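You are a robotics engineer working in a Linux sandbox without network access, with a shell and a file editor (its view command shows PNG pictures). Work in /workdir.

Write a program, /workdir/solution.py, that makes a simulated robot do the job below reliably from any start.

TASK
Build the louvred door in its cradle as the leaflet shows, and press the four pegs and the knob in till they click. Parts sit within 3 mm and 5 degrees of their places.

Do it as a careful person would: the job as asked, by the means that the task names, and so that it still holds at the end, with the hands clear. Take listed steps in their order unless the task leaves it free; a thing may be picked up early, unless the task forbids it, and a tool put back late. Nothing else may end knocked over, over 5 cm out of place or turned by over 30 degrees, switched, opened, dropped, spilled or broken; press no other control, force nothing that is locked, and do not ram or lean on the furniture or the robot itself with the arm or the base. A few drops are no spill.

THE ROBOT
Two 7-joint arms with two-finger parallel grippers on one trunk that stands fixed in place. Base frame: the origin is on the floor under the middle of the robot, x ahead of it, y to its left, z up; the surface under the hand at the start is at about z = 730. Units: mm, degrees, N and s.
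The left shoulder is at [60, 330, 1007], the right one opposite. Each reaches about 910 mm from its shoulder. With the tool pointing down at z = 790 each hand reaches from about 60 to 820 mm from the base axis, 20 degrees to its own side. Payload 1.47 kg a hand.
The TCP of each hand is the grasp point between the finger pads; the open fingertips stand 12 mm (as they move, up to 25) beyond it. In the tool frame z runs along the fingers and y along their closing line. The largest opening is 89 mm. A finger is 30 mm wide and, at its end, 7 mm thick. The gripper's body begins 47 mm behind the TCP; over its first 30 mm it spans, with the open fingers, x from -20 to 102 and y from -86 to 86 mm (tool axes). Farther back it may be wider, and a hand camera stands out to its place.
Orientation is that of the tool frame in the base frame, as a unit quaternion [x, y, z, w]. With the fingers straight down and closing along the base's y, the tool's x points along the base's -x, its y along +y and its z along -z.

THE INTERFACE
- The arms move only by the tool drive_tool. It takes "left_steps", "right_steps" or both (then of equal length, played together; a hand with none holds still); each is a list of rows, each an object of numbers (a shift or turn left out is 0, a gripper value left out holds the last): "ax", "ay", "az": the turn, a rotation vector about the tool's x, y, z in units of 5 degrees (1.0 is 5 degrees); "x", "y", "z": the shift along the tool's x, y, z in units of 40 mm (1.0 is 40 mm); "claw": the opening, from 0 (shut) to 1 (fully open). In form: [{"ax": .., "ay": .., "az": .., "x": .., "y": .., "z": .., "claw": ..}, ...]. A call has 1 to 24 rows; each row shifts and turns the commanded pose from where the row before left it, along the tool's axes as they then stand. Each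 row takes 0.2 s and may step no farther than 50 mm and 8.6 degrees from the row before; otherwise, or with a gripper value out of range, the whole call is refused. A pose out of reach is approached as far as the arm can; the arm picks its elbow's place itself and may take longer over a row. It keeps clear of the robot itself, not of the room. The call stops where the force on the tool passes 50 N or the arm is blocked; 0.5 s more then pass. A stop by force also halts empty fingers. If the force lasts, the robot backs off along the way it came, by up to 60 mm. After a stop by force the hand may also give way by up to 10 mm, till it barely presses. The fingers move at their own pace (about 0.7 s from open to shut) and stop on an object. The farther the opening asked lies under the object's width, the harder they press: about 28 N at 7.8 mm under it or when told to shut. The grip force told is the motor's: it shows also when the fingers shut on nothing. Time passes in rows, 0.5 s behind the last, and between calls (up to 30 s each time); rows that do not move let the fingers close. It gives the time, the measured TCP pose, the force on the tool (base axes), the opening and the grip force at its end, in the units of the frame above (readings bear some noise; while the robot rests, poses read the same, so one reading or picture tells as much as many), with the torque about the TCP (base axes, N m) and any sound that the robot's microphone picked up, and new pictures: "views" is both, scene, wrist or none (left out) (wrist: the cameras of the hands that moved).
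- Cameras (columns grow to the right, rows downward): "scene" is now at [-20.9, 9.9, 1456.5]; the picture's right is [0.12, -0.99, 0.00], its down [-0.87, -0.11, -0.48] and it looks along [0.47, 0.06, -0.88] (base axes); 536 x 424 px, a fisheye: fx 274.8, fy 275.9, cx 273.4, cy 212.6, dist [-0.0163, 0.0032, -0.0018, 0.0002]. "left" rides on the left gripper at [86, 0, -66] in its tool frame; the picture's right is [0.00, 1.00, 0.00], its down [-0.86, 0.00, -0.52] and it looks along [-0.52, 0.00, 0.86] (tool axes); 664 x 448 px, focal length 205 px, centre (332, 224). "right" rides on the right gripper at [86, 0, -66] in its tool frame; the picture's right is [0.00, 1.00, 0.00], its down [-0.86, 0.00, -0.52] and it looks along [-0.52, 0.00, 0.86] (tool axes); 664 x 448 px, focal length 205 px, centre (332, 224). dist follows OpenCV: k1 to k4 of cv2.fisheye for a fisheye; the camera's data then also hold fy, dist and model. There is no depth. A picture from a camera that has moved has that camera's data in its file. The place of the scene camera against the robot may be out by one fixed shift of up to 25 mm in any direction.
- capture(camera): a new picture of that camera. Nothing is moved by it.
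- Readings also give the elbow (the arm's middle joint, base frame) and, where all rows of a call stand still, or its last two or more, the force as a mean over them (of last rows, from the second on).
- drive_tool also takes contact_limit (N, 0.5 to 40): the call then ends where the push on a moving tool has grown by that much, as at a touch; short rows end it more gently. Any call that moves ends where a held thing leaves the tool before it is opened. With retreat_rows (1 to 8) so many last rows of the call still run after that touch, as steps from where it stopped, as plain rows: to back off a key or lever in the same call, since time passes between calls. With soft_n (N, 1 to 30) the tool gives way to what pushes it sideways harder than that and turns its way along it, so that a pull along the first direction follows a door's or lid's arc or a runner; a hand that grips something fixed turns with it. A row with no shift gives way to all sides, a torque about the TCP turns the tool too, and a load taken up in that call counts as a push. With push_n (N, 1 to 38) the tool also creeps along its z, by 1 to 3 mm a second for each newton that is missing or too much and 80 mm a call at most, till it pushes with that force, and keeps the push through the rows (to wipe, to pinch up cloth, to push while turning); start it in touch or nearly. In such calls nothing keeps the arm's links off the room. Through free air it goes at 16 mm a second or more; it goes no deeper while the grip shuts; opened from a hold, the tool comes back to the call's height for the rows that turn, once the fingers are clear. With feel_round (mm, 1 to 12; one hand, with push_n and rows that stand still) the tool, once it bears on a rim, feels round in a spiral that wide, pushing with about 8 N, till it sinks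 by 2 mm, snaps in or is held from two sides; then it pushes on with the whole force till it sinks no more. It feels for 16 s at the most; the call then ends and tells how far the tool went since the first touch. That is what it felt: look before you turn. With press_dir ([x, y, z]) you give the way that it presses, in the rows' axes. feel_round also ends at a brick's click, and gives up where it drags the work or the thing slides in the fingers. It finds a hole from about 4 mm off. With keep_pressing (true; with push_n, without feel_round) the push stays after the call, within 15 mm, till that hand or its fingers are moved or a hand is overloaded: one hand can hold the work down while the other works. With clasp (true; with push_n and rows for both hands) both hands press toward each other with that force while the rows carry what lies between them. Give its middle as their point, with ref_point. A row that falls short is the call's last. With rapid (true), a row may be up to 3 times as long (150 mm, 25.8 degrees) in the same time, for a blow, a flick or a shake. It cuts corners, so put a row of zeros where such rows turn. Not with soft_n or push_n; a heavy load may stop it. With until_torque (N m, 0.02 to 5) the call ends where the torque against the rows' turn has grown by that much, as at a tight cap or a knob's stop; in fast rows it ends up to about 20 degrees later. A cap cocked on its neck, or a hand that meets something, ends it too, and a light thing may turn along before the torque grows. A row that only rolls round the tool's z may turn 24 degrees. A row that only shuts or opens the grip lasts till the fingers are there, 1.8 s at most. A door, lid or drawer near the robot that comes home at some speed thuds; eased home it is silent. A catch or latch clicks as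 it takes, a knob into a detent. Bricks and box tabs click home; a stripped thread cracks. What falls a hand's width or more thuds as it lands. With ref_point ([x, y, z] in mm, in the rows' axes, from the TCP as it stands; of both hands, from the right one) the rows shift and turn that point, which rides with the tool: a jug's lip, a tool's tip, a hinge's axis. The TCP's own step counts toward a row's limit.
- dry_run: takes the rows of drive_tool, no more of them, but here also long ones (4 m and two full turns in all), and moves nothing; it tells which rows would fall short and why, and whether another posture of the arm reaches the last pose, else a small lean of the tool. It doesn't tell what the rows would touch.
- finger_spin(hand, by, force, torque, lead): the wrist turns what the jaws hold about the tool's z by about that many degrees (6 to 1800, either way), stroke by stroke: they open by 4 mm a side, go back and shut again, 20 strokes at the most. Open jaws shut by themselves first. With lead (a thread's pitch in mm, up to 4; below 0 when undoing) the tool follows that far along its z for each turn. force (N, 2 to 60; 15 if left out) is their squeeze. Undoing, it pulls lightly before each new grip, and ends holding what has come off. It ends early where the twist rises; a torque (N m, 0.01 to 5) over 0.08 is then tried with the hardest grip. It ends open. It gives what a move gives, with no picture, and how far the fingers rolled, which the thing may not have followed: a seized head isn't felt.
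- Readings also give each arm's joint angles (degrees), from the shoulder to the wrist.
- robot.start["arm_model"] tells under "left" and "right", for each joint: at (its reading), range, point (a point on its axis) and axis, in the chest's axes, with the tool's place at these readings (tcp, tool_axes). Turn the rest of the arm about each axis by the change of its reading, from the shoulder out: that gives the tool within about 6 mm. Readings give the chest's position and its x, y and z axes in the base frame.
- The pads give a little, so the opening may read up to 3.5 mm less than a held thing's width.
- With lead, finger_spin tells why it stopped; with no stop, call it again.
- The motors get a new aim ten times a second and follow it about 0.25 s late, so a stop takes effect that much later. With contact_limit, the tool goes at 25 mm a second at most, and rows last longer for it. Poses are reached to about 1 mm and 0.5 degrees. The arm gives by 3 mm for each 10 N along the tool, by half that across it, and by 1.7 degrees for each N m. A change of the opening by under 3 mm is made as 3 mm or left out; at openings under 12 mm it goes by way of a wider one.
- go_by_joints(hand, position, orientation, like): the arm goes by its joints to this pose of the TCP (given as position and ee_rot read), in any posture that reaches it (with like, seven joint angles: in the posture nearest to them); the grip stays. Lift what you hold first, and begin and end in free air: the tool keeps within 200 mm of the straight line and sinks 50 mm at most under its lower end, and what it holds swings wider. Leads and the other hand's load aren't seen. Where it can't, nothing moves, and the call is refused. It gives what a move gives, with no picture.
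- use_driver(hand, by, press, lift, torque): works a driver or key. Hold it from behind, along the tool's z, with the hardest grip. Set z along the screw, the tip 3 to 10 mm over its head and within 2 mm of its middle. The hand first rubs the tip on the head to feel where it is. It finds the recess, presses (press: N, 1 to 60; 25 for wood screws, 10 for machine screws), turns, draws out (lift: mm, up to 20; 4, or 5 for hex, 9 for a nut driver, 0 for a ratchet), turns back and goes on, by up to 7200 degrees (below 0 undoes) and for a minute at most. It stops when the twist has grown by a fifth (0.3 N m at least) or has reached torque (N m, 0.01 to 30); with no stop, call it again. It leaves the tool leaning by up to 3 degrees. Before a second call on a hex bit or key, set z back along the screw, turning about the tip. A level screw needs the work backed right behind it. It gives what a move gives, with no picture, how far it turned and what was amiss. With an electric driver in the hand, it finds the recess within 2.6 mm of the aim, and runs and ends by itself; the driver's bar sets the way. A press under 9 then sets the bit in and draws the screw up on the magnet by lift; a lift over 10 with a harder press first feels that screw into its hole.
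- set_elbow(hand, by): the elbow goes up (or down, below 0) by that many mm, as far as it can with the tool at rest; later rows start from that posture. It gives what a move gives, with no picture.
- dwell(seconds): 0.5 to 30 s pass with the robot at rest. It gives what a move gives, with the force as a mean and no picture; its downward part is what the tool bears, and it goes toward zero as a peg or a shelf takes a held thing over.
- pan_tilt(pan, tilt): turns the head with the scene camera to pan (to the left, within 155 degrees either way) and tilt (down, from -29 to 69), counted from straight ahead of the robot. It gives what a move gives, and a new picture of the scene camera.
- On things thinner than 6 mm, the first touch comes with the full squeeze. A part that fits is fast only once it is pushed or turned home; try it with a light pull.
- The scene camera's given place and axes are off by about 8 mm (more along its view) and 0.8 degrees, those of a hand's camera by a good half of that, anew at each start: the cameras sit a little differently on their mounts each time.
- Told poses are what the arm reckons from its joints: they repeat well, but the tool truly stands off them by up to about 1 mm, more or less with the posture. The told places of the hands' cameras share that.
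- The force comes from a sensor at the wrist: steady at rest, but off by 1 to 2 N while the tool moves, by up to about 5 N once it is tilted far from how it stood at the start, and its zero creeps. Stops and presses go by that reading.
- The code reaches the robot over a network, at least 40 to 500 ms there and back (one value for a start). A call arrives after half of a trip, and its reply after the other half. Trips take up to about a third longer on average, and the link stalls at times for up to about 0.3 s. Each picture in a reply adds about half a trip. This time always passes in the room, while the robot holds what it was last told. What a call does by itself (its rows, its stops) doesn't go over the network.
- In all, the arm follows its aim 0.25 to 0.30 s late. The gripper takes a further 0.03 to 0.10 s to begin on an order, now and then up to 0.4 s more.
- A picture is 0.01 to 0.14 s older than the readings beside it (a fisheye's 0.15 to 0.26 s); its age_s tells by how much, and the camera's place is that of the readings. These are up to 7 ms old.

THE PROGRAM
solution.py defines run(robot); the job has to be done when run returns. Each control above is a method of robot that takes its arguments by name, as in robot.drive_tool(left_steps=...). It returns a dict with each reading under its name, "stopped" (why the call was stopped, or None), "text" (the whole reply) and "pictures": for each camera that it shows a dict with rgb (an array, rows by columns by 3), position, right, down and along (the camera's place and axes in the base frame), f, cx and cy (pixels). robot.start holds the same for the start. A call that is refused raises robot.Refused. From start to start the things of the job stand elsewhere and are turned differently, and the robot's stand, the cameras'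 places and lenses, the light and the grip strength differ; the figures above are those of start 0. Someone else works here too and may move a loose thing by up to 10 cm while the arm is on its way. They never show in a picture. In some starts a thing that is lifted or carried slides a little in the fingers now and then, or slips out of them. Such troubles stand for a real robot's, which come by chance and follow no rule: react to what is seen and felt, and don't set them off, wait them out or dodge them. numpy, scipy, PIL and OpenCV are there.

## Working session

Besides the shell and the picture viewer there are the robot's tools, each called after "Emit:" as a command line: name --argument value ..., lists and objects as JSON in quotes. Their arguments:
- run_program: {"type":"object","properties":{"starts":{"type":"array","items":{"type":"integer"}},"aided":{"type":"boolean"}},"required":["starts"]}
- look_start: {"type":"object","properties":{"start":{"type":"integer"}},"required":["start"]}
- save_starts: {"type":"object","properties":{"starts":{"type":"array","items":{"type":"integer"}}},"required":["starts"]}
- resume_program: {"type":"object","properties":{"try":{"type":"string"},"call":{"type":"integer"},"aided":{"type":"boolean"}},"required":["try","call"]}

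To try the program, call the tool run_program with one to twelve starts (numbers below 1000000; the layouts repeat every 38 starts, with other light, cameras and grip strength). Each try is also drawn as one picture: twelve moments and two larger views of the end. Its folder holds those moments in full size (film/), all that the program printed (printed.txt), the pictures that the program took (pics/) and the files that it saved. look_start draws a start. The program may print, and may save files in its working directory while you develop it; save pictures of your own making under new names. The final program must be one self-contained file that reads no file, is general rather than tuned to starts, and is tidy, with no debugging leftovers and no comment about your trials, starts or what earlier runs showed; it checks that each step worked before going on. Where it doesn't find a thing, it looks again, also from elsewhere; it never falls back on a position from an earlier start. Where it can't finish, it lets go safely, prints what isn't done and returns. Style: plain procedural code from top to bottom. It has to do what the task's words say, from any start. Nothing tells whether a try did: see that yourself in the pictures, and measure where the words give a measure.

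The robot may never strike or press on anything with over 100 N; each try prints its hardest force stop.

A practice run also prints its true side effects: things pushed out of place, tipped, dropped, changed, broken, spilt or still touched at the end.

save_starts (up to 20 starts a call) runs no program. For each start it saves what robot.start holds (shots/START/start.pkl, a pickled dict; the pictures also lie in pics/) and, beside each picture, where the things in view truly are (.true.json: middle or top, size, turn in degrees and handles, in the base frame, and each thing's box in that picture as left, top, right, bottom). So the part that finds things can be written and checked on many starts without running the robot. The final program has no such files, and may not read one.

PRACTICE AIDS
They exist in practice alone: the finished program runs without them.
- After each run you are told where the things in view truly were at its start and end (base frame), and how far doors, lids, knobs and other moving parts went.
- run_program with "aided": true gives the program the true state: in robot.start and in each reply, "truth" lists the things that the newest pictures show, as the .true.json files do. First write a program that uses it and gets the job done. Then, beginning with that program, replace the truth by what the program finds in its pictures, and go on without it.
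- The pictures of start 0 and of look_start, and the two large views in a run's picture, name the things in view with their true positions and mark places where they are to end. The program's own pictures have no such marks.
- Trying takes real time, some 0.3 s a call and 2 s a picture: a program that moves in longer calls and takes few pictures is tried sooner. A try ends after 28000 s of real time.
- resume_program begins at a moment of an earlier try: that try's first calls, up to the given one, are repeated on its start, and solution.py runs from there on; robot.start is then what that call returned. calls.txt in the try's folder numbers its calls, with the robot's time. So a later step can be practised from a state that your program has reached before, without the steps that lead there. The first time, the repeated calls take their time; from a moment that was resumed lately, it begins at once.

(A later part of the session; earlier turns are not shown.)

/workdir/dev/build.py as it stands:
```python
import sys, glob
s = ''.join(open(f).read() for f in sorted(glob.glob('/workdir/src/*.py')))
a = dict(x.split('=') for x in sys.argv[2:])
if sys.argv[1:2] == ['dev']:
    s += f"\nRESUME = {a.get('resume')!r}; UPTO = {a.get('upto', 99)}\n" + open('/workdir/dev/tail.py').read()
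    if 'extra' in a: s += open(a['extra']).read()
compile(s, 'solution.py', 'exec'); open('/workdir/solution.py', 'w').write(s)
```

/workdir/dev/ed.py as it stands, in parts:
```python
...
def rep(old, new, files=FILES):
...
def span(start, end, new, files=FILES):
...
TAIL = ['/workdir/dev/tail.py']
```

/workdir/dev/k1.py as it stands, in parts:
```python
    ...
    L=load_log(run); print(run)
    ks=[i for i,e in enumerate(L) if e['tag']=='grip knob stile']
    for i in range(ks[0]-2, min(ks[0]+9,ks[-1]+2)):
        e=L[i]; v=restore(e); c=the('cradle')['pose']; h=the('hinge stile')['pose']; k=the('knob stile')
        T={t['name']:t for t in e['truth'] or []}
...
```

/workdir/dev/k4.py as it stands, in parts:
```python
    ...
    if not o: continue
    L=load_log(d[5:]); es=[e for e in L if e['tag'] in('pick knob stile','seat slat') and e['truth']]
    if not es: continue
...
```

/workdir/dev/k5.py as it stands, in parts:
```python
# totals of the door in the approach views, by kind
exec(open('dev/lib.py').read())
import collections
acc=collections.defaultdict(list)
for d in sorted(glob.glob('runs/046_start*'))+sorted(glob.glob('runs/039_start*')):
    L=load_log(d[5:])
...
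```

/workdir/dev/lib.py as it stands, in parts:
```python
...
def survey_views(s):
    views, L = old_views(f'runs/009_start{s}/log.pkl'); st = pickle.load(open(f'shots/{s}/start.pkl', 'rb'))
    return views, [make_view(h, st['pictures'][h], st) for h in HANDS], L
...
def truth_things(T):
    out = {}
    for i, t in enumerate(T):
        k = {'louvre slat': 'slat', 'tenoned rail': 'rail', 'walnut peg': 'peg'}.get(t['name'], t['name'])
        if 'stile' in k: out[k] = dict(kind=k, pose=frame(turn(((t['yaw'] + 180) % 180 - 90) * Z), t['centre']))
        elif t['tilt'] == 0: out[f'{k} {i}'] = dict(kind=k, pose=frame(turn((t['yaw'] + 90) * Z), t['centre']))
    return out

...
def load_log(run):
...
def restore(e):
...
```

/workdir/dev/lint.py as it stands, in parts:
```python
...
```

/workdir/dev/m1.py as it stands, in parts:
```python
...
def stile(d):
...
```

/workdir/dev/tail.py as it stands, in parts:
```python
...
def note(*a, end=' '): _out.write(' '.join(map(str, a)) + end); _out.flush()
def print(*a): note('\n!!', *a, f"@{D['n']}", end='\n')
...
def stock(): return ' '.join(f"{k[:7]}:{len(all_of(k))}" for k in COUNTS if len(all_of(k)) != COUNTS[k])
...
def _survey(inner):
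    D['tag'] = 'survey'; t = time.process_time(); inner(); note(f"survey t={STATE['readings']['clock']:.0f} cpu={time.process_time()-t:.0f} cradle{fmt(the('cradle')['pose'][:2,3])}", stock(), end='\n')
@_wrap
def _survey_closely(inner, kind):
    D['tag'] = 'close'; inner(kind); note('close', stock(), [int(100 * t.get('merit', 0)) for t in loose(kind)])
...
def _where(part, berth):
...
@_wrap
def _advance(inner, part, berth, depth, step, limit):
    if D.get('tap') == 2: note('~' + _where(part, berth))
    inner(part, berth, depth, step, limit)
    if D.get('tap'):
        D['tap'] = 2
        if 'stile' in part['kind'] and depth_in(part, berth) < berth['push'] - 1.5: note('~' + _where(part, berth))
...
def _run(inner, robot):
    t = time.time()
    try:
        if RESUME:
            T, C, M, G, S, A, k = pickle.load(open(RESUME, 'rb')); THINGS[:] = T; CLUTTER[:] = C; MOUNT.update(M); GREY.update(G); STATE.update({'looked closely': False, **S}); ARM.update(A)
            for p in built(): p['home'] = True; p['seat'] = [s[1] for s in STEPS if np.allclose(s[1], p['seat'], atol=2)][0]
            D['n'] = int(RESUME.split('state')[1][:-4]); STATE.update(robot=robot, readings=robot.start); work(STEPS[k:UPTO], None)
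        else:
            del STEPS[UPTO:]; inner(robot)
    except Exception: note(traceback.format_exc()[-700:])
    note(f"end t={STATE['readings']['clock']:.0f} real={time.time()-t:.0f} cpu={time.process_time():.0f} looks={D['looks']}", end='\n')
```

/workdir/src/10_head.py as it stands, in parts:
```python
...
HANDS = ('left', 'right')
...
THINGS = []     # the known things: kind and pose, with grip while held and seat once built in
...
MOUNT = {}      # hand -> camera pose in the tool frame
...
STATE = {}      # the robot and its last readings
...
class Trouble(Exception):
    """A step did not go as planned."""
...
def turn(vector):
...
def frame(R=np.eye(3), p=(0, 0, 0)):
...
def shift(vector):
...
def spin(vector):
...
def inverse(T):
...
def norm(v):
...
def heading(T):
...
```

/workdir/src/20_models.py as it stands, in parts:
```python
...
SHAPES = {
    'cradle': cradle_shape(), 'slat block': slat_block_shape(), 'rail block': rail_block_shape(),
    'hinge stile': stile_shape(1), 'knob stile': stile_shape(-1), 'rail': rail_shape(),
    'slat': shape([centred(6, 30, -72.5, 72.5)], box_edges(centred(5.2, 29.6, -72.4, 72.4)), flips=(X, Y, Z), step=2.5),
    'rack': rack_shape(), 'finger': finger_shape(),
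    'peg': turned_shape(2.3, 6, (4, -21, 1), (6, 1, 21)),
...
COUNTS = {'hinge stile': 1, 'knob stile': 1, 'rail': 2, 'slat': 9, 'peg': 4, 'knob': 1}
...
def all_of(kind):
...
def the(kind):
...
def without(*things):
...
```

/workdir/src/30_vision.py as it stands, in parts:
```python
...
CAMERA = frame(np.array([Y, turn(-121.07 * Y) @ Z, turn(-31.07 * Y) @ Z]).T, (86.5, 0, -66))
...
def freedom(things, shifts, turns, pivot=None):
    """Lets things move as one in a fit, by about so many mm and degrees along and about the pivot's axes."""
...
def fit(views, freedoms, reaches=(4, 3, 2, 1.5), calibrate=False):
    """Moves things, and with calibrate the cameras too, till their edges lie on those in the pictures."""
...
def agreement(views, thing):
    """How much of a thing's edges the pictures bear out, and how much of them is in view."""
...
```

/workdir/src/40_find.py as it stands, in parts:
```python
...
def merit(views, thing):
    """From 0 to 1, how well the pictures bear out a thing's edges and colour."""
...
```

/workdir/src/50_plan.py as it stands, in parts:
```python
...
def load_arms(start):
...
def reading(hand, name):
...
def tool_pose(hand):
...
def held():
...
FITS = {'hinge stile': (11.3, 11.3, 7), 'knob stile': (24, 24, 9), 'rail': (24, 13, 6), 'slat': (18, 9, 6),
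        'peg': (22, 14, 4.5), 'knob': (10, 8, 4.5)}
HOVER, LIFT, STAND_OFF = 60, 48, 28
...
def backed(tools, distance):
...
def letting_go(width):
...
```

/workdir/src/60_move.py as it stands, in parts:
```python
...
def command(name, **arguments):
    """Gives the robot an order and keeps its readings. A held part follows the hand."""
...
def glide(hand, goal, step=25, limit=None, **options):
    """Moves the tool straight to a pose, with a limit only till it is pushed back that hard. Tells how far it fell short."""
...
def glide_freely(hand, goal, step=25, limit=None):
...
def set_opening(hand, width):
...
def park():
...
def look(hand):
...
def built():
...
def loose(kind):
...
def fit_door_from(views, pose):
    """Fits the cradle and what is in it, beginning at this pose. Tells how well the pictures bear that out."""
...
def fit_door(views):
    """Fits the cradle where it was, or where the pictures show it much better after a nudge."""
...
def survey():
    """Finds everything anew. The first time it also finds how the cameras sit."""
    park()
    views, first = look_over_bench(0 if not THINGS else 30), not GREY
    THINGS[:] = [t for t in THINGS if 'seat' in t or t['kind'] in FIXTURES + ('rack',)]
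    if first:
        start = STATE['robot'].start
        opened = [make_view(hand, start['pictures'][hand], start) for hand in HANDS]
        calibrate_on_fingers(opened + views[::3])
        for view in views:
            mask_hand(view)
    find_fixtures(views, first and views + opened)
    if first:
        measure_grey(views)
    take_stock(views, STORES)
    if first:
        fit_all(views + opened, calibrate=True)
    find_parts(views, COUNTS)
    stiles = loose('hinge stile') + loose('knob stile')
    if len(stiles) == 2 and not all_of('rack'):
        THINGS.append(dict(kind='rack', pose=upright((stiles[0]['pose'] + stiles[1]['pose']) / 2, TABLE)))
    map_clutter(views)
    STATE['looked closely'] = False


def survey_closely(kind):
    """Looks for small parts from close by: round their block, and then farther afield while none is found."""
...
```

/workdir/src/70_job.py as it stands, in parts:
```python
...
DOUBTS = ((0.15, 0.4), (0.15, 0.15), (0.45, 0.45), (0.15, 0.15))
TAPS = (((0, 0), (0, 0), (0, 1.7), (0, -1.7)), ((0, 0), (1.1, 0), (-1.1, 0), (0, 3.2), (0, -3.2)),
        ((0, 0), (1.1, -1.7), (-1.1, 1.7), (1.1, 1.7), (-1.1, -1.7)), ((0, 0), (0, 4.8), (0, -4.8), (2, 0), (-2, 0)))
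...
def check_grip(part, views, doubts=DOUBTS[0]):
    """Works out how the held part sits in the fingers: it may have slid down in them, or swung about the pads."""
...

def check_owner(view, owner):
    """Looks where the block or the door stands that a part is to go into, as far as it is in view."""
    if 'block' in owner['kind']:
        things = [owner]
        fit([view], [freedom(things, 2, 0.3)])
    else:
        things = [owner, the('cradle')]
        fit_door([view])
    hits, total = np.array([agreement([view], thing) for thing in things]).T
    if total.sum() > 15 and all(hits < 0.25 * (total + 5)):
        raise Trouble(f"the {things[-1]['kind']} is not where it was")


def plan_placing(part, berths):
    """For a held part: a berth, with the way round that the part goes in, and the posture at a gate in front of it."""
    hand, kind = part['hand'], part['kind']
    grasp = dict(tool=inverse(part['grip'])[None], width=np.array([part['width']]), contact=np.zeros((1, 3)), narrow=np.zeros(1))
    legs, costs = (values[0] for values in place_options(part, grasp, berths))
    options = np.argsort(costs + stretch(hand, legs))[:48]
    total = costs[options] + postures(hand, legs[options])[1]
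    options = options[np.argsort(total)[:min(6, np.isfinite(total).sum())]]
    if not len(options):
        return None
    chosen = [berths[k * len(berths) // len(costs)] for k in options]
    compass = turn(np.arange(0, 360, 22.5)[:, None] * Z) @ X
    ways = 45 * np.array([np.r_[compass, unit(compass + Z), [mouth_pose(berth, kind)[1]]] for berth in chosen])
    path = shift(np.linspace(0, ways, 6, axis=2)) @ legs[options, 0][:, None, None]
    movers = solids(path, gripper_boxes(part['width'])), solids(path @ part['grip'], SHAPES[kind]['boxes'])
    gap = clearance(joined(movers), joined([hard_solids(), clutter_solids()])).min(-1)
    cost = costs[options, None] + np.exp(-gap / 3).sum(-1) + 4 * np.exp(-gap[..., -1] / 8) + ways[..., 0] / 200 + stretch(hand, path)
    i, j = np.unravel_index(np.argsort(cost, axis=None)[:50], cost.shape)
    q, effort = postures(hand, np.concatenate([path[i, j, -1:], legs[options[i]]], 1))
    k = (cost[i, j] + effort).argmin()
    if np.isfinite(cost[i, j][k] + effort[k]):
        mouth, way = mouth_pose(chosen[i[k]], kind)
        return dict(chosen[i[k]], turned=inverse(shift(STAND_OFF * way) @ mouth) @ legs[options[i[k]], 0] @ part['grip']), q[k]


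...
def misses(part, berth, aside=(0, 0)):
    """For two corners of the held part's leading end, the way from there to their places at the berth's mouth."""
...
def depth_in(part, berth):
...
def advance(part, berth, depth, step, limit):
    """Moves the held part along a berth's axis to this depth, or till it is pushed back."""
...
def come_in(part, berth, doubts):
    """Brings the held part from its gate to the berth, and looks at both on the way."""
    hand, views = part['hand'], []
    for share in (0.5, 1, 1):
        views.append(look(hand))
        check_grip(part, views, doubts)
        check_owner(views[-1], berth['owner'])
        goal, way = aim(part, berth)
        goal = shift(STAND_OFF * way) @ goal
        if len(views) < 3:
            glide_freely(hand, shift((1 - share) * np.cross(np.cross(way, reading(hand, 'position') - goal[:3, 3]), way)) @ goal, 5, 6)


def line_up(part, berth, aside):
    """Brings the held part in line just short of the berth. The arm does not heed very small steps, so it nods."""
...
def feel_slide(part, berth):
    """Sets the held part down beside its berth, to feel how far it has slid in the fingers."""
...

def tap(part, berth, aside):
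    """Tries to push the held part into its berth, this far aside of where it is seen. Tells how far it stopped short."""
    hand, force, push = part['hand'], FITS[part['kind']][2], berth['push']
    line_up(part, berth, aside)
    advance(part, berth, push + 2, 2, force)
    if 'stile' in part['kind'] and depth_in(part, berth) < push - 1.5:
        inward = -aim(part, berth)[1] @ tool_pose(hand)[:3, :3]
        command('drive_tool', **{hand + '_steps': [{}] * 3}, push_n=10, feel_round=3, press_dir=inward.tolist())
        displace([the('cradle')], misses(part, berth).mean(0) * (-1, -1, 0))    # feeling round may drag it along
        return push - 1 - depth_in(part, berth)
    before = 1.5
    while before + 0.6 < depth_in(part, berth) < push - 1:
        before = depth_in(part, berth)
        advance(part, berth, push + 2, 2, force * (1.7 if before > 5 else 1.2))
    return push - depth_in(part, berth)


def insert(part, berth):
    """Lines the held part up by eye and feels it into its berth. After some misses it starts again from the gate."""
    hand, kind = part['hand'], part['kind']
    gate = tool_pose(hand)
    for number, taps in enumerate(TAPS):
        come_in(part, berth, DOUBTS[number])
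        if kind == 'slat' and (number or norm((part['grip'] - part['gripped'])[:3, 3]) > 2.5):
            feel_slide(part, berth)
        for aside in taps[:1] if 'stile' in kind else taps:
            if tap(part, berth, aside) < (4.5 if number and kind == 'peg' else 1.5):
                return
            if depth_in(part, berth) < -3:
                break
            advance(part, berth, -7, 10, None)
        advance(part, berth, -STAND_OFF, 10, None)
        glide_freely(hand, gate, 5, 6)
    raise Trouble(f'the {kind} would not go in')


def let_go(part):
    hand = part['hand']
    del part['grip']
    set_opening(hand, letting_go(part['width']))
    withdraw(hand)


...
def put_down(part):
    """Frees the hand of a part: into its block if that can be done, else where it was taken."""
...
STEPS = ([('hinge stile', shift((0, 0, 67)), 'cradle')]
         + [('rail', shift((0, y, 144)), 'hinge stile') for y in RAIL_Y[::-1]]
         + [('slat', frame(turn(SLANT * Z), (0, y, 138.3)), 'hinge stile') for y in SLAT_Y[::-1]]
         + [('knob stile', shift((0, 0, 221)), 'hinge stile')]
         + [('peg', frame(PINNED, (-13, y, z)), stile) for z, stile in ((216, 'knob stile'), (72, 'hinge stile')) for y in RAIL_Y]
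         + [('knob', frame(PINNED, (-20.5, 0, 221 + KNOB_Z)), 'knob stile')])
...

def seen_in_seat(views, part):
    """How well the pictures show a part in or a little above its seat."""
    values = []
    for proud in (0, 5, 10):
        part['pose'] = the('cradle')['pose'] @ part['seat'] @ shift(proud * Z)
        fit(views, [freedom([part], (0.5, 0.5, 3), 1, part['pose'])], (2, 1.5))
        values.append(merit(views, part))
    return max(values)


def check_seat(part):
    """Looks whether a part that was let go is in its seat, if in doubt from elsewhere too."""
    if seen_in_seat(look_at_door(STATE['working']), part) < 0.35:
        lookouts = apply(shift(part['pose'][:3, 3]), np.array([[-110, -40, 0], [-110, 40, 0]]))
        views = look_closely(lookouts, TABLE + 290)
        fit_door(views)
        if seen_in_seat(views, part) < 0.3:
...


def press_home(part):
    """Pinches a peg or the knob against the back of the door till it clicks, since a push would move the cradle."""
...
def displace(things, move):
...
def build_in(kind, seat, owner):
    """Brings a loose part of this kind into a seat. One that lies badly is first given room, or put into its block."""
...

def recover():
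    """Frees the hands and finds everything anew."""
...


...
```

```bash
cd /workdir; cat > dev/k6.py <<'E'
# replays the knob stile's approach with several ways to fit the door
exec(open('dev/lib.py').read())
import copy
def door_total(views): return sum(agreement(views,t)[1] for t in [the('cradle')]+[t for t in built() if 'home' in t])
res={}
for d in sorted(glob.glob('runs/03[289]_start*')+glob.glob('runs/04[36]_start*')):
    if not os.path.exists(d+'/log.pkl'): continue
    L=load_log(d[5:]); ks=[e for e in L if e['tag']=='grip knob stile']
    if len(ks)<4: continue
    es=ks[1:4]; T={t['name']:t for t in es[-1]['truth']}
    if 'hinge stile' not in T: T['hinge stile']=[t for e in es for t in e['truth'] if t['name']=='hinge stile'][-1]
    views=[restore(e) for e in es]; line=f"{d[5:]:12} t{np.degrees(np.arccos(-es[0]['told'][2,2])):2.0f}"
    for var in 'ABC':
        restore(es[0]); part=the('knob stile'); part.setdefault('taken',es[0]['told']); tot=[]
        for t in built(): t['home']=True
        for k,v in enumerate(views):
            part['pose']=v['tool']@part['grip']; check_grip(part,views[:k+1]); tot.append(door_total([v]))
            if var=='A' or var=='B' and tot[-1]>150: fit_door_from([v],the('cradle')['pose'])
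            if var=='C':
                THINGS.remove(part) if False else None
                # each view is hidden by the stile where it then stood
                others=without(part); ghosts=[dict(kind='knob stile',pose=w['tool']@part['grip'],view=w) for w in views[:k+1]]
                THINGS[:]=others+ghosts; fit_door_from(views[:k+1],the('cradle')['pose']); THINGS[:]=others+[part]
        hs=the('hinge stile')['pose']; seat=hs@shift(154*Z)
        est=part['pose'][:2,3]-seat[:2,3]; true=np.subtract(T['knob stile']['centre'],T['hinge stile']['centre'])[:2]
        err=np.r_[est-true]; res.setdefault(var,[]).append(err); line+=f" {var}{err.round(1)} {heading(hs):.2f}"
    print(line,np.round(tot))
for k,a in res.items(): a=np.array(a); print(k,a.mean(0),np.sqrt((a**2).mean(0)))
E
python dev/k6.py
```

```text
032_start0   t15 A[-0.2  0.8] 0.60 B[-0.5  0.7] 0.62 C[0.  0.9] 0.59 [1077.  384.   59.]
032_start2   t15 A[ 0.1 -0.1] 0.09 B[-0.   0.3] 0.13 C[ 0.3 -0.2] 0.07 [1152.  402.   78.]
032_start3   t15 A[-0.3 -0.3] 0.14 B[-0.4  0.1] 0.24 C[-0.3 -0.3] 0.14 [976. 324.  57.]
032_start4   t30 A[-0.5 -0.5] 0.05 B[-0.3  0.7] 0.09 C[-0.1  0.5] 0.00 [1275.  585.  120.]
032_start6   t30 A[-0.1  0.9] 0.04 B[0.1 1.3] 0.12 C[0.2 1.1] 0.06 [1313.  593.  130.]
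038_start18  t 0 A[ 0.3 -0.5] 0.01 B[0.2 0.6] -0.11 C[0.5 0.7] 0.04 [570.  49.  22.]
038_start19  t15 A[-0.6 -0.8] 0.55 B[-0.4  0.2] 0.61 C[-0.3  0. ] 0.54 [1217.  467.   87.]
038_start23  t15 A[ 0.1 -0.7] 0.12 B[ 0.1 -0.3] 0.17 C[ 0.1 -0.7] 0.13 [943. 324.  52.]
038_start28  t15 A[0.2 0.1] 0.08 B[ 0.9 -0.9] 0.08 C[ 1.  -0.5] 0.07 [1410.  618.  126.]
038_start33  t30 A[0.4 2.4] -0.01 B[0.2 2.2] -0.00 C[0.2 2.1] -0.04 [1147.  505.  141.]
039_start12  t30 A[ 0.1 -0.4] 0.02 B[0.1 0.9] 0.05 C[0.4 0.8] -0.01 [1270.  588.  129.]
039_start15  t 1 A[-0.1 -0.1] 0.01 B[-0.4 -0.1] -0.21 C[-0. -0.] -0.07 [601.  63.  57.]
039_start17  t 0 A[-0.3  0.9] -0.02 B[0.2 0.2] -0.15 C[0.3 0.3] -0.04 [709. 122.  57.]
039_start22  t 0 A[0.4 0.4] -0.10 B[0.5 0.9] -0.10 C[0.5 1. ] -0.11 [813. 255.  65.]
039_start26  t30 A[0.7 2. ] 0.13 B[0.3 0.5] 0.15 C[0.2 0.4] 0.15 [1119.  453.  135.]
039_start27  t 0 A[-0.1  0.4] 0.02 B[-0.3  0.9] -0.06 C[-0.4  0.6] -0.01 [872. 347.  48.]
039_start31  t 0 A[ 0.2 -1.2] 0.08 B[-0.8 -0.9] -0.00 C[-0.4 -0.7] 0.24 [592.  45.  13.]
039_start35  t15 A[-0.3  0.2] -0.08 B[-0.4  1. ] -0.03 C[-0.2  1. ] -0.05 [1230.  475.   86.]
039_start7   t 0 A[-0.4 -1.1] 0.14 B[ 0.2 -0.2] 0.11 C[ 0.4 -0.4] 0.09 [877. 382.  57.]
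043_start13  t15 A[ 0.1 -0.3] -0.40 B[-0.   0.6] -0.32 C[ 0.2 -0. ] -0.47 [1155.  412.   80.]
043_start14  t30 A[0.2 1. ] 0.02 B[-0. -0.] 0.01 C[0.2 0. ] -0.02 [1210.  539.  118.]
043_start16  t15 A[-0.6 -0.2] 0.20 B[-0.9 -0.2] 0.22 C[-0.7 -0.5] 0.18 [949. 342.  55.]
043_start20  t16 A[-0.1  1.1] 0.02 B[-0.   1.4] 0.01 C[0.2 1.7] 0.08 [1359.  563.   98.]
043_start21  t15 A[0.4 0.5] 0.24 B[0.1 1.1] 0.32 C[0.1 0.7] 0.30 [1248.  473.   92.]
046_start62  t15 A[0. 0.] 0.02 B[-0.1  0.6] 0.05 C[-0.1  0.1] 0.02 [1089.  370.   57.]
046_start63  t 0 A[-2.8 -0.5] -1.03 B[-0.5 -0.7] -0.99 C[-1.  -0.6] -0.95 [451.  45.  13.]
046_start67  t 0 A[-0.8  2.5] -0.36 B[-1.2  1.5] -0.19 C[-0.2  1. ] -0.18 [781. 242.  55.]
046_start68  t 0 A[-1.4  1.2] 0.02 B[-1.1  0.6] -0.04 C[-0.1  0.5] -0.09 [778. 236.  47.]
046_start72  t30 A[0.5 1.4] 0.15 B[0.1 0.9] 0.09 C[0.2 0.6] 0.10 [1091.  433.  132.]
046_start74  t 0 A[-0.1  0.4] 0.07 B[0.3 0. ] 0.11 C[ 0.2 -0.2] 0.08 [671.  52.  14.]
046_start75  t 0 A[-0.1 -0.4] 0.02 B[-0.   0.4] 0.06 C[-0.1  0.3] 0.04 [663. 129.  51.]
A [-0.16  0.29] [0.66 0.98]
B [-0.13  0.45] [0.47 0.82]
C [0.04 0.33] [0.38 0.75]
```

```bash
cd /workdir; cat > dev/k7.py <<'E'
# replays approaches of the other parts with sequential and joint fits of the door
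exec(open('dev/lib.py').read())
res={}; NAME={'slat':'louvre slat','rail':'tenoned rail','peg':'walnut peg'}
for d in sorted(glob.glob('runs/039_start*')+glob.glob('runs/046_start*')):
    L=load_log(d[5:]); cnt=0
    for i in range(len(L)-3):
        es=L[i:i+3]
        if not all(e['tag'].startswith('grip') for e in es) or L[i+3]['tag'].startswith('grip') or es[2]['n']-es[0]['n']!=4: continue
        kind=es[0]['tag'][5:]; cnt+=1
        if kind=='knob stile' or kind=='slat' and cnt%3: continue
        views=[restore(e) for e in es]; part=held()[0]; P=part['pose'][:3,3]
        if abs((inverse(the('cradle')['pose'])@part['pose'])[1,3])>200 or abs((inverse(the('cradle')['pose'])@part['pose'])[0,3])>70: continue
        Tp=[t for t in es[-1]['truth'] if norm(P-t['centre'])<8]; ref='cradle' if kind=='hinge stile' else 'hinge stile'
        Th=[t for t in es[-1]['truth'] if ref in t['name']]
        if not Tp or not Th: continue
        for var in 'AC':
            restore(es[0]); part=held()[0]; part.setdefault('taken',es[0]['told'])
            for t in built(): t['home']=True
            for k,v in enumerate(views):
                if var=='A': part['pose']=v['tool']@part['grip']; check_grip(part,views[:k+1]); fit_door_from([v],the('cradle')['pose']); g=part['grip']
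                else:
                    part['grip']=g; others=without(part); ghosts=[dict(kind=kind,pose=w['tool']@g,view=w) for w in views[:k+1]]
                    THINGS[:]=others+ghosts; fit_door_from(views[:k+1],the('cradle')['pose']); THINGS[:]=others+[part]
            part['pose']=views[-1]['tool']@g
            o=the(ref)['pose'] if kind!='hinge stile' else the('cradle')['pose']@shift(20*X)
            err=(part['pose'][:3,3]-o[:3,3])-np.subtract(Tp[0]['centre'],Th[0]['centre']); res.setdefault((kind,var),[]).append(err)
for k,a in sorted(res.items()): a=np.array(a); print(k,len(a),a.mean(0),a.std(0),np.percentile(abs(a-a.mean(0)),95,axis=0))
E
time python dev/k7.py
```

```text
('hinge stile', 'A') 1 [  0.8   -0.31 114.54] [0. 0. 0.] [0. 0. 0.]
('hinge stile', 'C') 1 [  0.76  -0.03 114.53] [0. 0. 0.] [0. 0. 0.]
('rail', 'A') 36 [-0.48  0.18 -1.56] [0.81 0.53 1.15] [1.8  1.08 2.01]
('rail', 'C') 36 [-0.53  0.23 -1.5 ] [0.81 0.57 1.2 ] [1.72 1.04 2.11]
('slat', 'A') 53 [ 0.14  0.54 -0.32] [0.47 0.64 1.22] [0.9  1.15 2.06]
('slat', 'C') 53 [ 0.09  0.55 -0.28] [0.46 0.61 1.13] [0.8  1.04 1.26]
real	2m36.630s
user	4m3.523s
sys	0m3.349s
```

```bash
cd /workdir; cat dev/ed.py; cat > /tmp/e1.py <<'E'
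exec(open('dev/ed.py').read())
span('def check_owner(view, owner):','def plan_placing(','''def check_owner(views, part, owner):
    """Looks where the block or the door stands that a held part is to go into, past that part in each picture."""
    known = THINGS[:]
    THINGS[:] = without(part) + [dict(kind=part['kind'], pose=view['tool'] @ part['grip'], view=view) for view in views]
    if 'block' in owner['kind']:
        things = [owner]
        fit(views, [freedom(things, 2, 0.3)])
    else:
        things = [owner, the('cradle')]
        fit_door(views)
    hits, total = np.array([agreement(views, thing) for thing in things]).T
    THINGS[:] = known
    if total.sum() > 15 and all(hits < 0.25 * (total + 5)):
        raise Trouble(f"the {things[-1]['kind']} is not where it was")


''')
rep("check_owner(views[-1], berth['owner'])","check_owner(views, part, berth['owner'])")
span('def tap(part, berth, aside):','def let_go(','''def tap(part, berth, aside):
    """Tries to push the held part into its berth, this far aside of where it is seen. Tells how far it stopped short."""
    force, push, before = FITS[part['kind']][2], berth['push'], 1.5
    line_up(part, berth, aside)
    advance(part, berth, push + 2, 2, force)
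    while before + 0.6 < depth_in(part, berth) < push - 1:
        before = depth_in(part, berth)
        advance(part, berth, push + 2, 2, force * (1.7 if before > 5 else 1.2))
    return push - depth_in(part, berth)


def tap_in(part, berth, number):
    """One round of taps with a held rail, slat, peg or knob. Tells whether it went in."""
    if part['kind'] == 'slat' and (number or norm((part['grip'] - part['gripped'])[:3, 3]) > 2.5):
        feel_slide(part, berth)
    for aside in TAPS[number]:
        if tap(part, berth, aside) < (4.5 if number and part['kind'] == 'peg' else 1.5):
            return True
        if depth_in(part, berth) < -3:
            break
        advance(part, berth, -7, 10, None)
    return False


def feel_in(stile, berth):
    """Lowers a held stile and, where it bears, lets it feel round for as long as it sinks. Tells whether it went in."""
    hand, push, before = stile['hand'], berth['push'], -np.inf
    line_up(stile, berth, (0, 0))
    advance(stile, berth, push + 2, 2, FITS[stile['kind']][2])
    while before + 2 < depth_in(stile, berth) < push - 1.5:
        before = depth_in(stile, berth)
        command('drive_tool', **{hand + '_steps': [{}] * 3}, push_n=10, feel_round=3, press_dir=(-tool_pose(hand)[2, :3]).tolist())
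    if depth_in(stile, berth) < push - 2.5:
        return False
    displace([the('cradle')], misses(stile, berth).mean(0) * (-1, -1, 0))    # feeling round may drag it along
    return True


def ease_out(stile, berth):
    """Sets a stile level as it lifts it: cocked on a rail, it would draw that out of the door."""
    depth = depth_in(stile, berth)
    check_grip(stile, [look(stile['hand'])], DOUBTS[1])
    middle, tilt = shift(stile['pose'][:3, 3]), np.degrees(np.cross(stile['pose'][:3, 2], Z))
    glide(stile['hand'], shift(depth * Z) @ middle @ spin(tilt) @ inverse(middle) @ tool_pose(stile['hand']), 1.5)


def insert(part, berth):
    """Lines the held part up by eye and feels it into its berth. After some misses it starts again from the gate."""
    hand, kind = part['hand'], part['kind']
    gate = tool_pose(hand)
    for number, doubts in enumerate(DOUBTS):
        come_in(part, berth, doubts)
        if feel_in(part, berth) if 'stile' in kind else tap_in(part, berth, number):
            return
        stuck = kind == 'knob stile' and depth_in(part, berth) > 3
        if stuck:
            ease_out(part, berth)
        advance(part, berth, -STAND_OFF, 10, None)
        glide_freely(hand, gate, 5, 6)
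        if stuck:
            break
    raise Trouble(f'the {kind} would not go in')


''')
span('def seen_in_seat(','def check_seat(','''def seen_in_seat(views, part):
    """How well the pictures show a part in or a little above its seat. A slat may lean in its slot."""
    values, foot = [], shift(-63 * Z)
    for proud, lean in [(0, 0), (5, 0), (10, 0)] + [(0, -1.5), (0, 1.5)] * (part['kind'] == 'slat'):
        part['pose'] = the('cradle')['pose'] @ part['seat'] @ foot @ frame(turn(lean * Y), proud * Z) @ inverse(foot)
        fit(views, [freedom([part], (0.5, 0.5, 3), 1, part['pose'])], (2, 1.5))
        values.append(merit(views, part))
    return max(values)


''')
span('def recover():',None,'''def free_hands():
    for part in held():
        put_down(part)
    hand = STATE['working']
    if hand and THINGS:
        set_opening(hand, letting_go(reading(hand, 'grip_width')))
        glide(hand, backed(tool_pose(hand), 40), 5, 8)


def take_bearings(kind, seat):
    """Finds everything anew, before this step. Its part may be in its seat after all, or may have upset the door."""
    free_hands()
    views, part = survey(), dict(kind=kind, seat=seat, home=True)
    if not SHAPES[kind]['round'] and len(all_of(kind)) < COUNTS[kind] and seen_in_seat(views, part) > 0.3:
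        THINGS.append(part)
    elif kind == 'knob stile':
        for part in all_of('rail') + all_of('slat'):
            part.pop('home', None)


def in_seat(seat):
    return next((part for part in built() if part['seat'] is seat), {})


def do_step(kind, seat, owner):
    if not in_seat(seat):
        if SHAPES[kind]['round'] and (not loose(kind) or kind == 'peg' and not STATE['looked closely']):
            survey_closely(kind)
        build_in(kind, seat, owner)
    if SHAPES[kind]['round']:
        press_home(in_seat(seat))
    else:
        check_seat(in_seat(seat))
    in_seat(seat)['home'] = True


def pending():
    """The numbers of the leaflet's steps that are still to be done."""
    return [number for number, (_, seat, _) in enumerate(STEPS) if 'home' not in in_seat(seat)]


def work(lost=True):
    """Takes the steps in their order, and gives each five tries. The bench is looked over again before the pegs."""
    troubles = []
    while pending() and troubles.count(pending()[0]) < 5:
        number = pending()[0]
        kind, seat, owner = STEPS[number]
        try:
            if lost:
                take_bearings(kind, seat)
            else:
                do_step(kind, seat, owner)
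            lost = kind == 'knob stile' and not lost
        except (Trouble, STATE['robot'].Refused) as trouble:
            print(f'{kind}: {trouble}')
            troubles, lost = troubles + [number], True


def run(robot):
    STATE.update(robot=robot, readings=robot.start, working='right')
    MOUNT.update({hand: CAMERA for hand in HANDS})
    load_arms(robot.start)
    work()
    finish()


def finish():
    with suppress(Trouble, STATE['robot'].Refused):
        if pending():
            free_hands()
        park()
    print('Not done: ' + ', '.join(STEPS[number][0] for number in pending()) if pending() else 'The door is built.')
''')
rep("""    STATE['looked closely'] = False
""","""    STATE['looked closely'] = False
    return views
""")
rep("D['tag'] = 'survey'; t = time.process_time(); inner(); note(","D['tag'] = 'survey'; t = time.process_time(); r = inner(); note(",TAIL)
rep("""stock(), end='\\n')
""","""stock(), end='\\n'); return r
""",TAIL)
rep("work(STEPS[k:UPTO], None)","del STEPS[UPTO:]; work(False); finish()",TAIL)
rep("""@_wrap
def _advance(""","""@_wrap
def _feel_in(inner, part, berth):
    D['tap'] = 1; r = inner(part, berth); D['tap'] = 0
    note(('T' if r else 't') + _where(part, berth)); return r
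@_wrap
def _ease_out(inner, part, berth):
    inner(part, berth); note('eased' + _where(part, berth))
@_wrap
def _advance(""",TAIL)
E
python /tmp/e1.py; python dev/build.py dev; python dev/lint.py | tail -5; grep -n "def load_arms" -B2 -A8 src/50_plan.py; sed -n 185,232p src/20_models.py
```

```text
import glob
FILES = sorted(glob.glob('/workdir/src/*.py'))
def rep(old, new, files=FILES):
    hits = [f for f in files if old in open(f).read()]
    if len(hits) != 1 or open(hits[0]).read().count(old) != 1: print('!! NO UNIQUE MATCH', len(hits), old[:70]); return
    s = open(hits[0]).read(); open(hits[0], 'w').write(s.replace(old, new))
def span(start, end, new, files=FILES):
    hits = [f for f in files if start in open(f).read()]
    if len(hits) != 1: print('!! NO UNIQUE MATCH', len(hits), start[:70]); return
    s = open(hits[0]).read(); a = s.index(start); b = s.index(end, a) if end else len(s); open(hits[0], 'w').write(s[:a] + new + s[b:])
TAIL = ['/workdir/dev/tail.py']
unused plan_placing compass
unused resting_places block
unused resting_places others
unused shoves_for along
2098 lines; longest 139 over 130: 17
8-
9-
10:def load_arms(start):
11-    chest = frame(np.array(start['chest axes']).T, start['chest position'])
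12-    for hand in HANDS:
13-        at, axis, point, tcp, axes = (np.array(start['arm_model'][hand][key]) for key in ('at', 'axis', 'point', 'tcp', 'tool_axes'))
14-        ARM[hand] = dict(at=at, axis=unit(axis @ chest[:3, :3].T), point=apply(chest, point),
15-                         tool=chest @ frame(turn(turn_of(axes.T)), tcp))
16-
17-
18-def reading(hand, name):
        boxes += [((x0, y0, z0), (x1, y1, z1)), ((x0, -y1, z0), (x1, -y0, z1))]
    body = [((-22, -56, -77), (27, 56, -47)), ((-31, -56, -110), (37, 56, -77)), centred(80, 112, -150, -110),
            centred(92, 108, -295, -150), ((-56, -17, -121), (-20, 17, -81))]
    return np.array(boxes + body + [((76, -17, -98), (111, 17, -60)), ((30, -12, -150), (98, 12, -92))], float)


def fingertip(width):
    return np.sqrt(55 ** 2 - (width / 2 - 9) ** 2) - 29.9


def solids(T, boxes):
    """The boxes at the poses T, as frames at their middles and half sizes."""
    return T[..., None, :, :] @ shift(boxes.mean(axis=-2)), (boxes[..., 1, :] - boxes[..., 0, :]) / 2


def joined(parts):
    frames, halves = zip(*parts)
    return np.concatenate(frames, -3), np.concatenate(halves, -2)


def solids_of(things, key='boxes'):
    return joined([solids(t['pose'], SHAPES[t['kind']][key]) for t in things] + [solids(np.eye(4), np.zeros((0, 2, 3)))])


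def gaps(A, half_a, B, half_b):
    """The gap between pairs of boxes along their best separating axis; below zero they overlap."""
    relative = inverse(A) @ B
    R, middle = relative[:, :3, :3], relative[:, :3, 3:]
    own, other = np.broadcast_to(np.eye(3), R.shape), R.transpose(0, 2, 1)
    crossed = np.cross(own[:, :, None], other[:, None]).reshape(-1, 9, 3)
    axes = np.concatenate([own, other, np.where(norm(crossed)[..., None] > 1e-3, unit(crossed), X)], 1)
    return (abs(axes @ middle) - abs(axes) @ half_a[..., None] - abs(axes @ R) @ half_b[..., None]).max(axis=(1, 2))


def clearance(movers, obstacles, cap=20):
    """For each pose and box of the movers, the gap to the nearest obstacle, up to cap."""
    (frames, half), (others, other_half) = movers, obstacles
    A, half = frames.reshape(-1, 4, 4), np.broadcast_to(half, frames.shape[:-2] + (3,)).reshape(-1, 3)
    extent = (abs(A[:, :3, :3]) @ half[..., None])[..., 0] + cap
    other_extent = (abs(others[:, :3, :3]) @ other_half[..., None])[..., 0]
    low, high = others[:, :3, 3] - other_extent, others[:, :3, 3] + other_extent
    out = np.full(len(A), float(cap))
    for first in range(0, len(A), 1000):
        lows, highs = (A[first:first + 1000, :3, 3] + side * extent[first:first + 1000] for side in (-1, 1))
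        near = np.flatnonzero(np.all((low < highs.max(0)) & (high > lows.min(0)), axis=1))
        a, b = np.nonzero(np.all([(lows[:, k, None] < high[near, k]) & (highs[:, k, None] > low[near, k]) for k in range(3)], axis=0))
        np.minimum.at(out, first + a, gaps(A[first + a], half[first + a], others[near[b]], other_half[near[b]]))
    return out.reshape(frames.shape[:-2])
```

```bash
cd /workdir; cat > /tmp/e2.py <<'E'
exec(open('dev/ed.py').read())
rep("""                take_bearings(kind, seat)
            else:
                do_step(kind, seat, owner)
            lost = kind == 'knob stile' and not lost
""","""                take_bearings(kind, seat)
                lost = False
            else:
                do_step(kind, seat, owner)
                lost = kind == 'knob stile'
""")
E
python /tmp/e2.py; cat > dev/x_off.py <<'E'
ERR = {'106': (0, 0, 0.8), '112': (1.5, 0, 0.45), '47': (-1.2, 1, -0.5), '50': (2.3, 0, 0)}
@_wrap
def _check_owner(inner, views, part, owner):
    inner(views, part, owner)
    e = ERR.get(os.getcwd().split('start')[-1])
    if e and part['kind'] == 'knob stile' and len(views) == 3 and not D.get('off'):
        D['off'] = 1; C = the('cradle')['pose']; M = C @ frame(turn(e[2] * Z), (e[0], e[1], 0)) @ inverse(C); note('OFF')
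        for t in [the('cradle')] + built(): t['pose'] = M @ t['pose']
E
python dev/build.py dev extra=dev/x_off.py; tail -5 solution.py; cat dev/build.py; grep -c . runs/046_start62/printed.txt
```

```text
    inner(views, part, owner)
    e = ERR.get(os.getcwd().split('start')[-1])
    if e and part['kind'] == 'knob stile' and len(views) == 3 and not D.get('off'):
        D['off'] = 1; C = the('cradle')['pose']; M = C @ frame(turn(e[2] * Z), (e[0], e[1], 0)) @ inverse(C); note('OFF')
        for t in [the('cradle')] + built(): t['pose'] = M @ t['pose']
import sys, glob
s = ''.join(open(f).read() for f in sorted(glob.glob('/workdir/src/*.py')))
a = dict(x.split('=') for x in sys.argv[2:])
if sys.argv[1:2] == ['dev']:
    s += f"\nRESUME = {a.get('resume')!r}; UPTO = {a.get('upto', 99)}\n" + open('/workdir/dev/tail.py').read()
    if 'extra' in a: s += open(a['extra']).read()
compile(s, 'solution.py', 'exec'); open('/workdir/solution.py', 'w').write(s)
0
```

```bash
cd /workdir; cat > dev/x_off.py <<'E'
ERR = [(0, 0, 0.8), (1.5, 0, 0.45), None, (-1.2, 1, -0.5), (2.3, 0, 0), (0, 0, -0.7)]
@_wrap
def _check_owner(inner, views, part, owner):
    inner(views, part, owner)
    e = ERR[int(abs(sum(STATE['robot'].start['left_position'])) * 10) % 6]
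    if e and part['kind'] == 'knob stile' and len(views) == 3 and not D.get('off'):
        D['off'] = 1; C = the('cradle')['pose']; M = C @ frame(turn(e[2] * Z), (e[0], e[1], 0)) @ inverse(C); note('OFF', e)
        for t in [the('cradle')] + built(): t['pose'] = M @ t['pose']
E
python dev/build.py dev extra=dev/x_off.py
```

```text
(no output)
```

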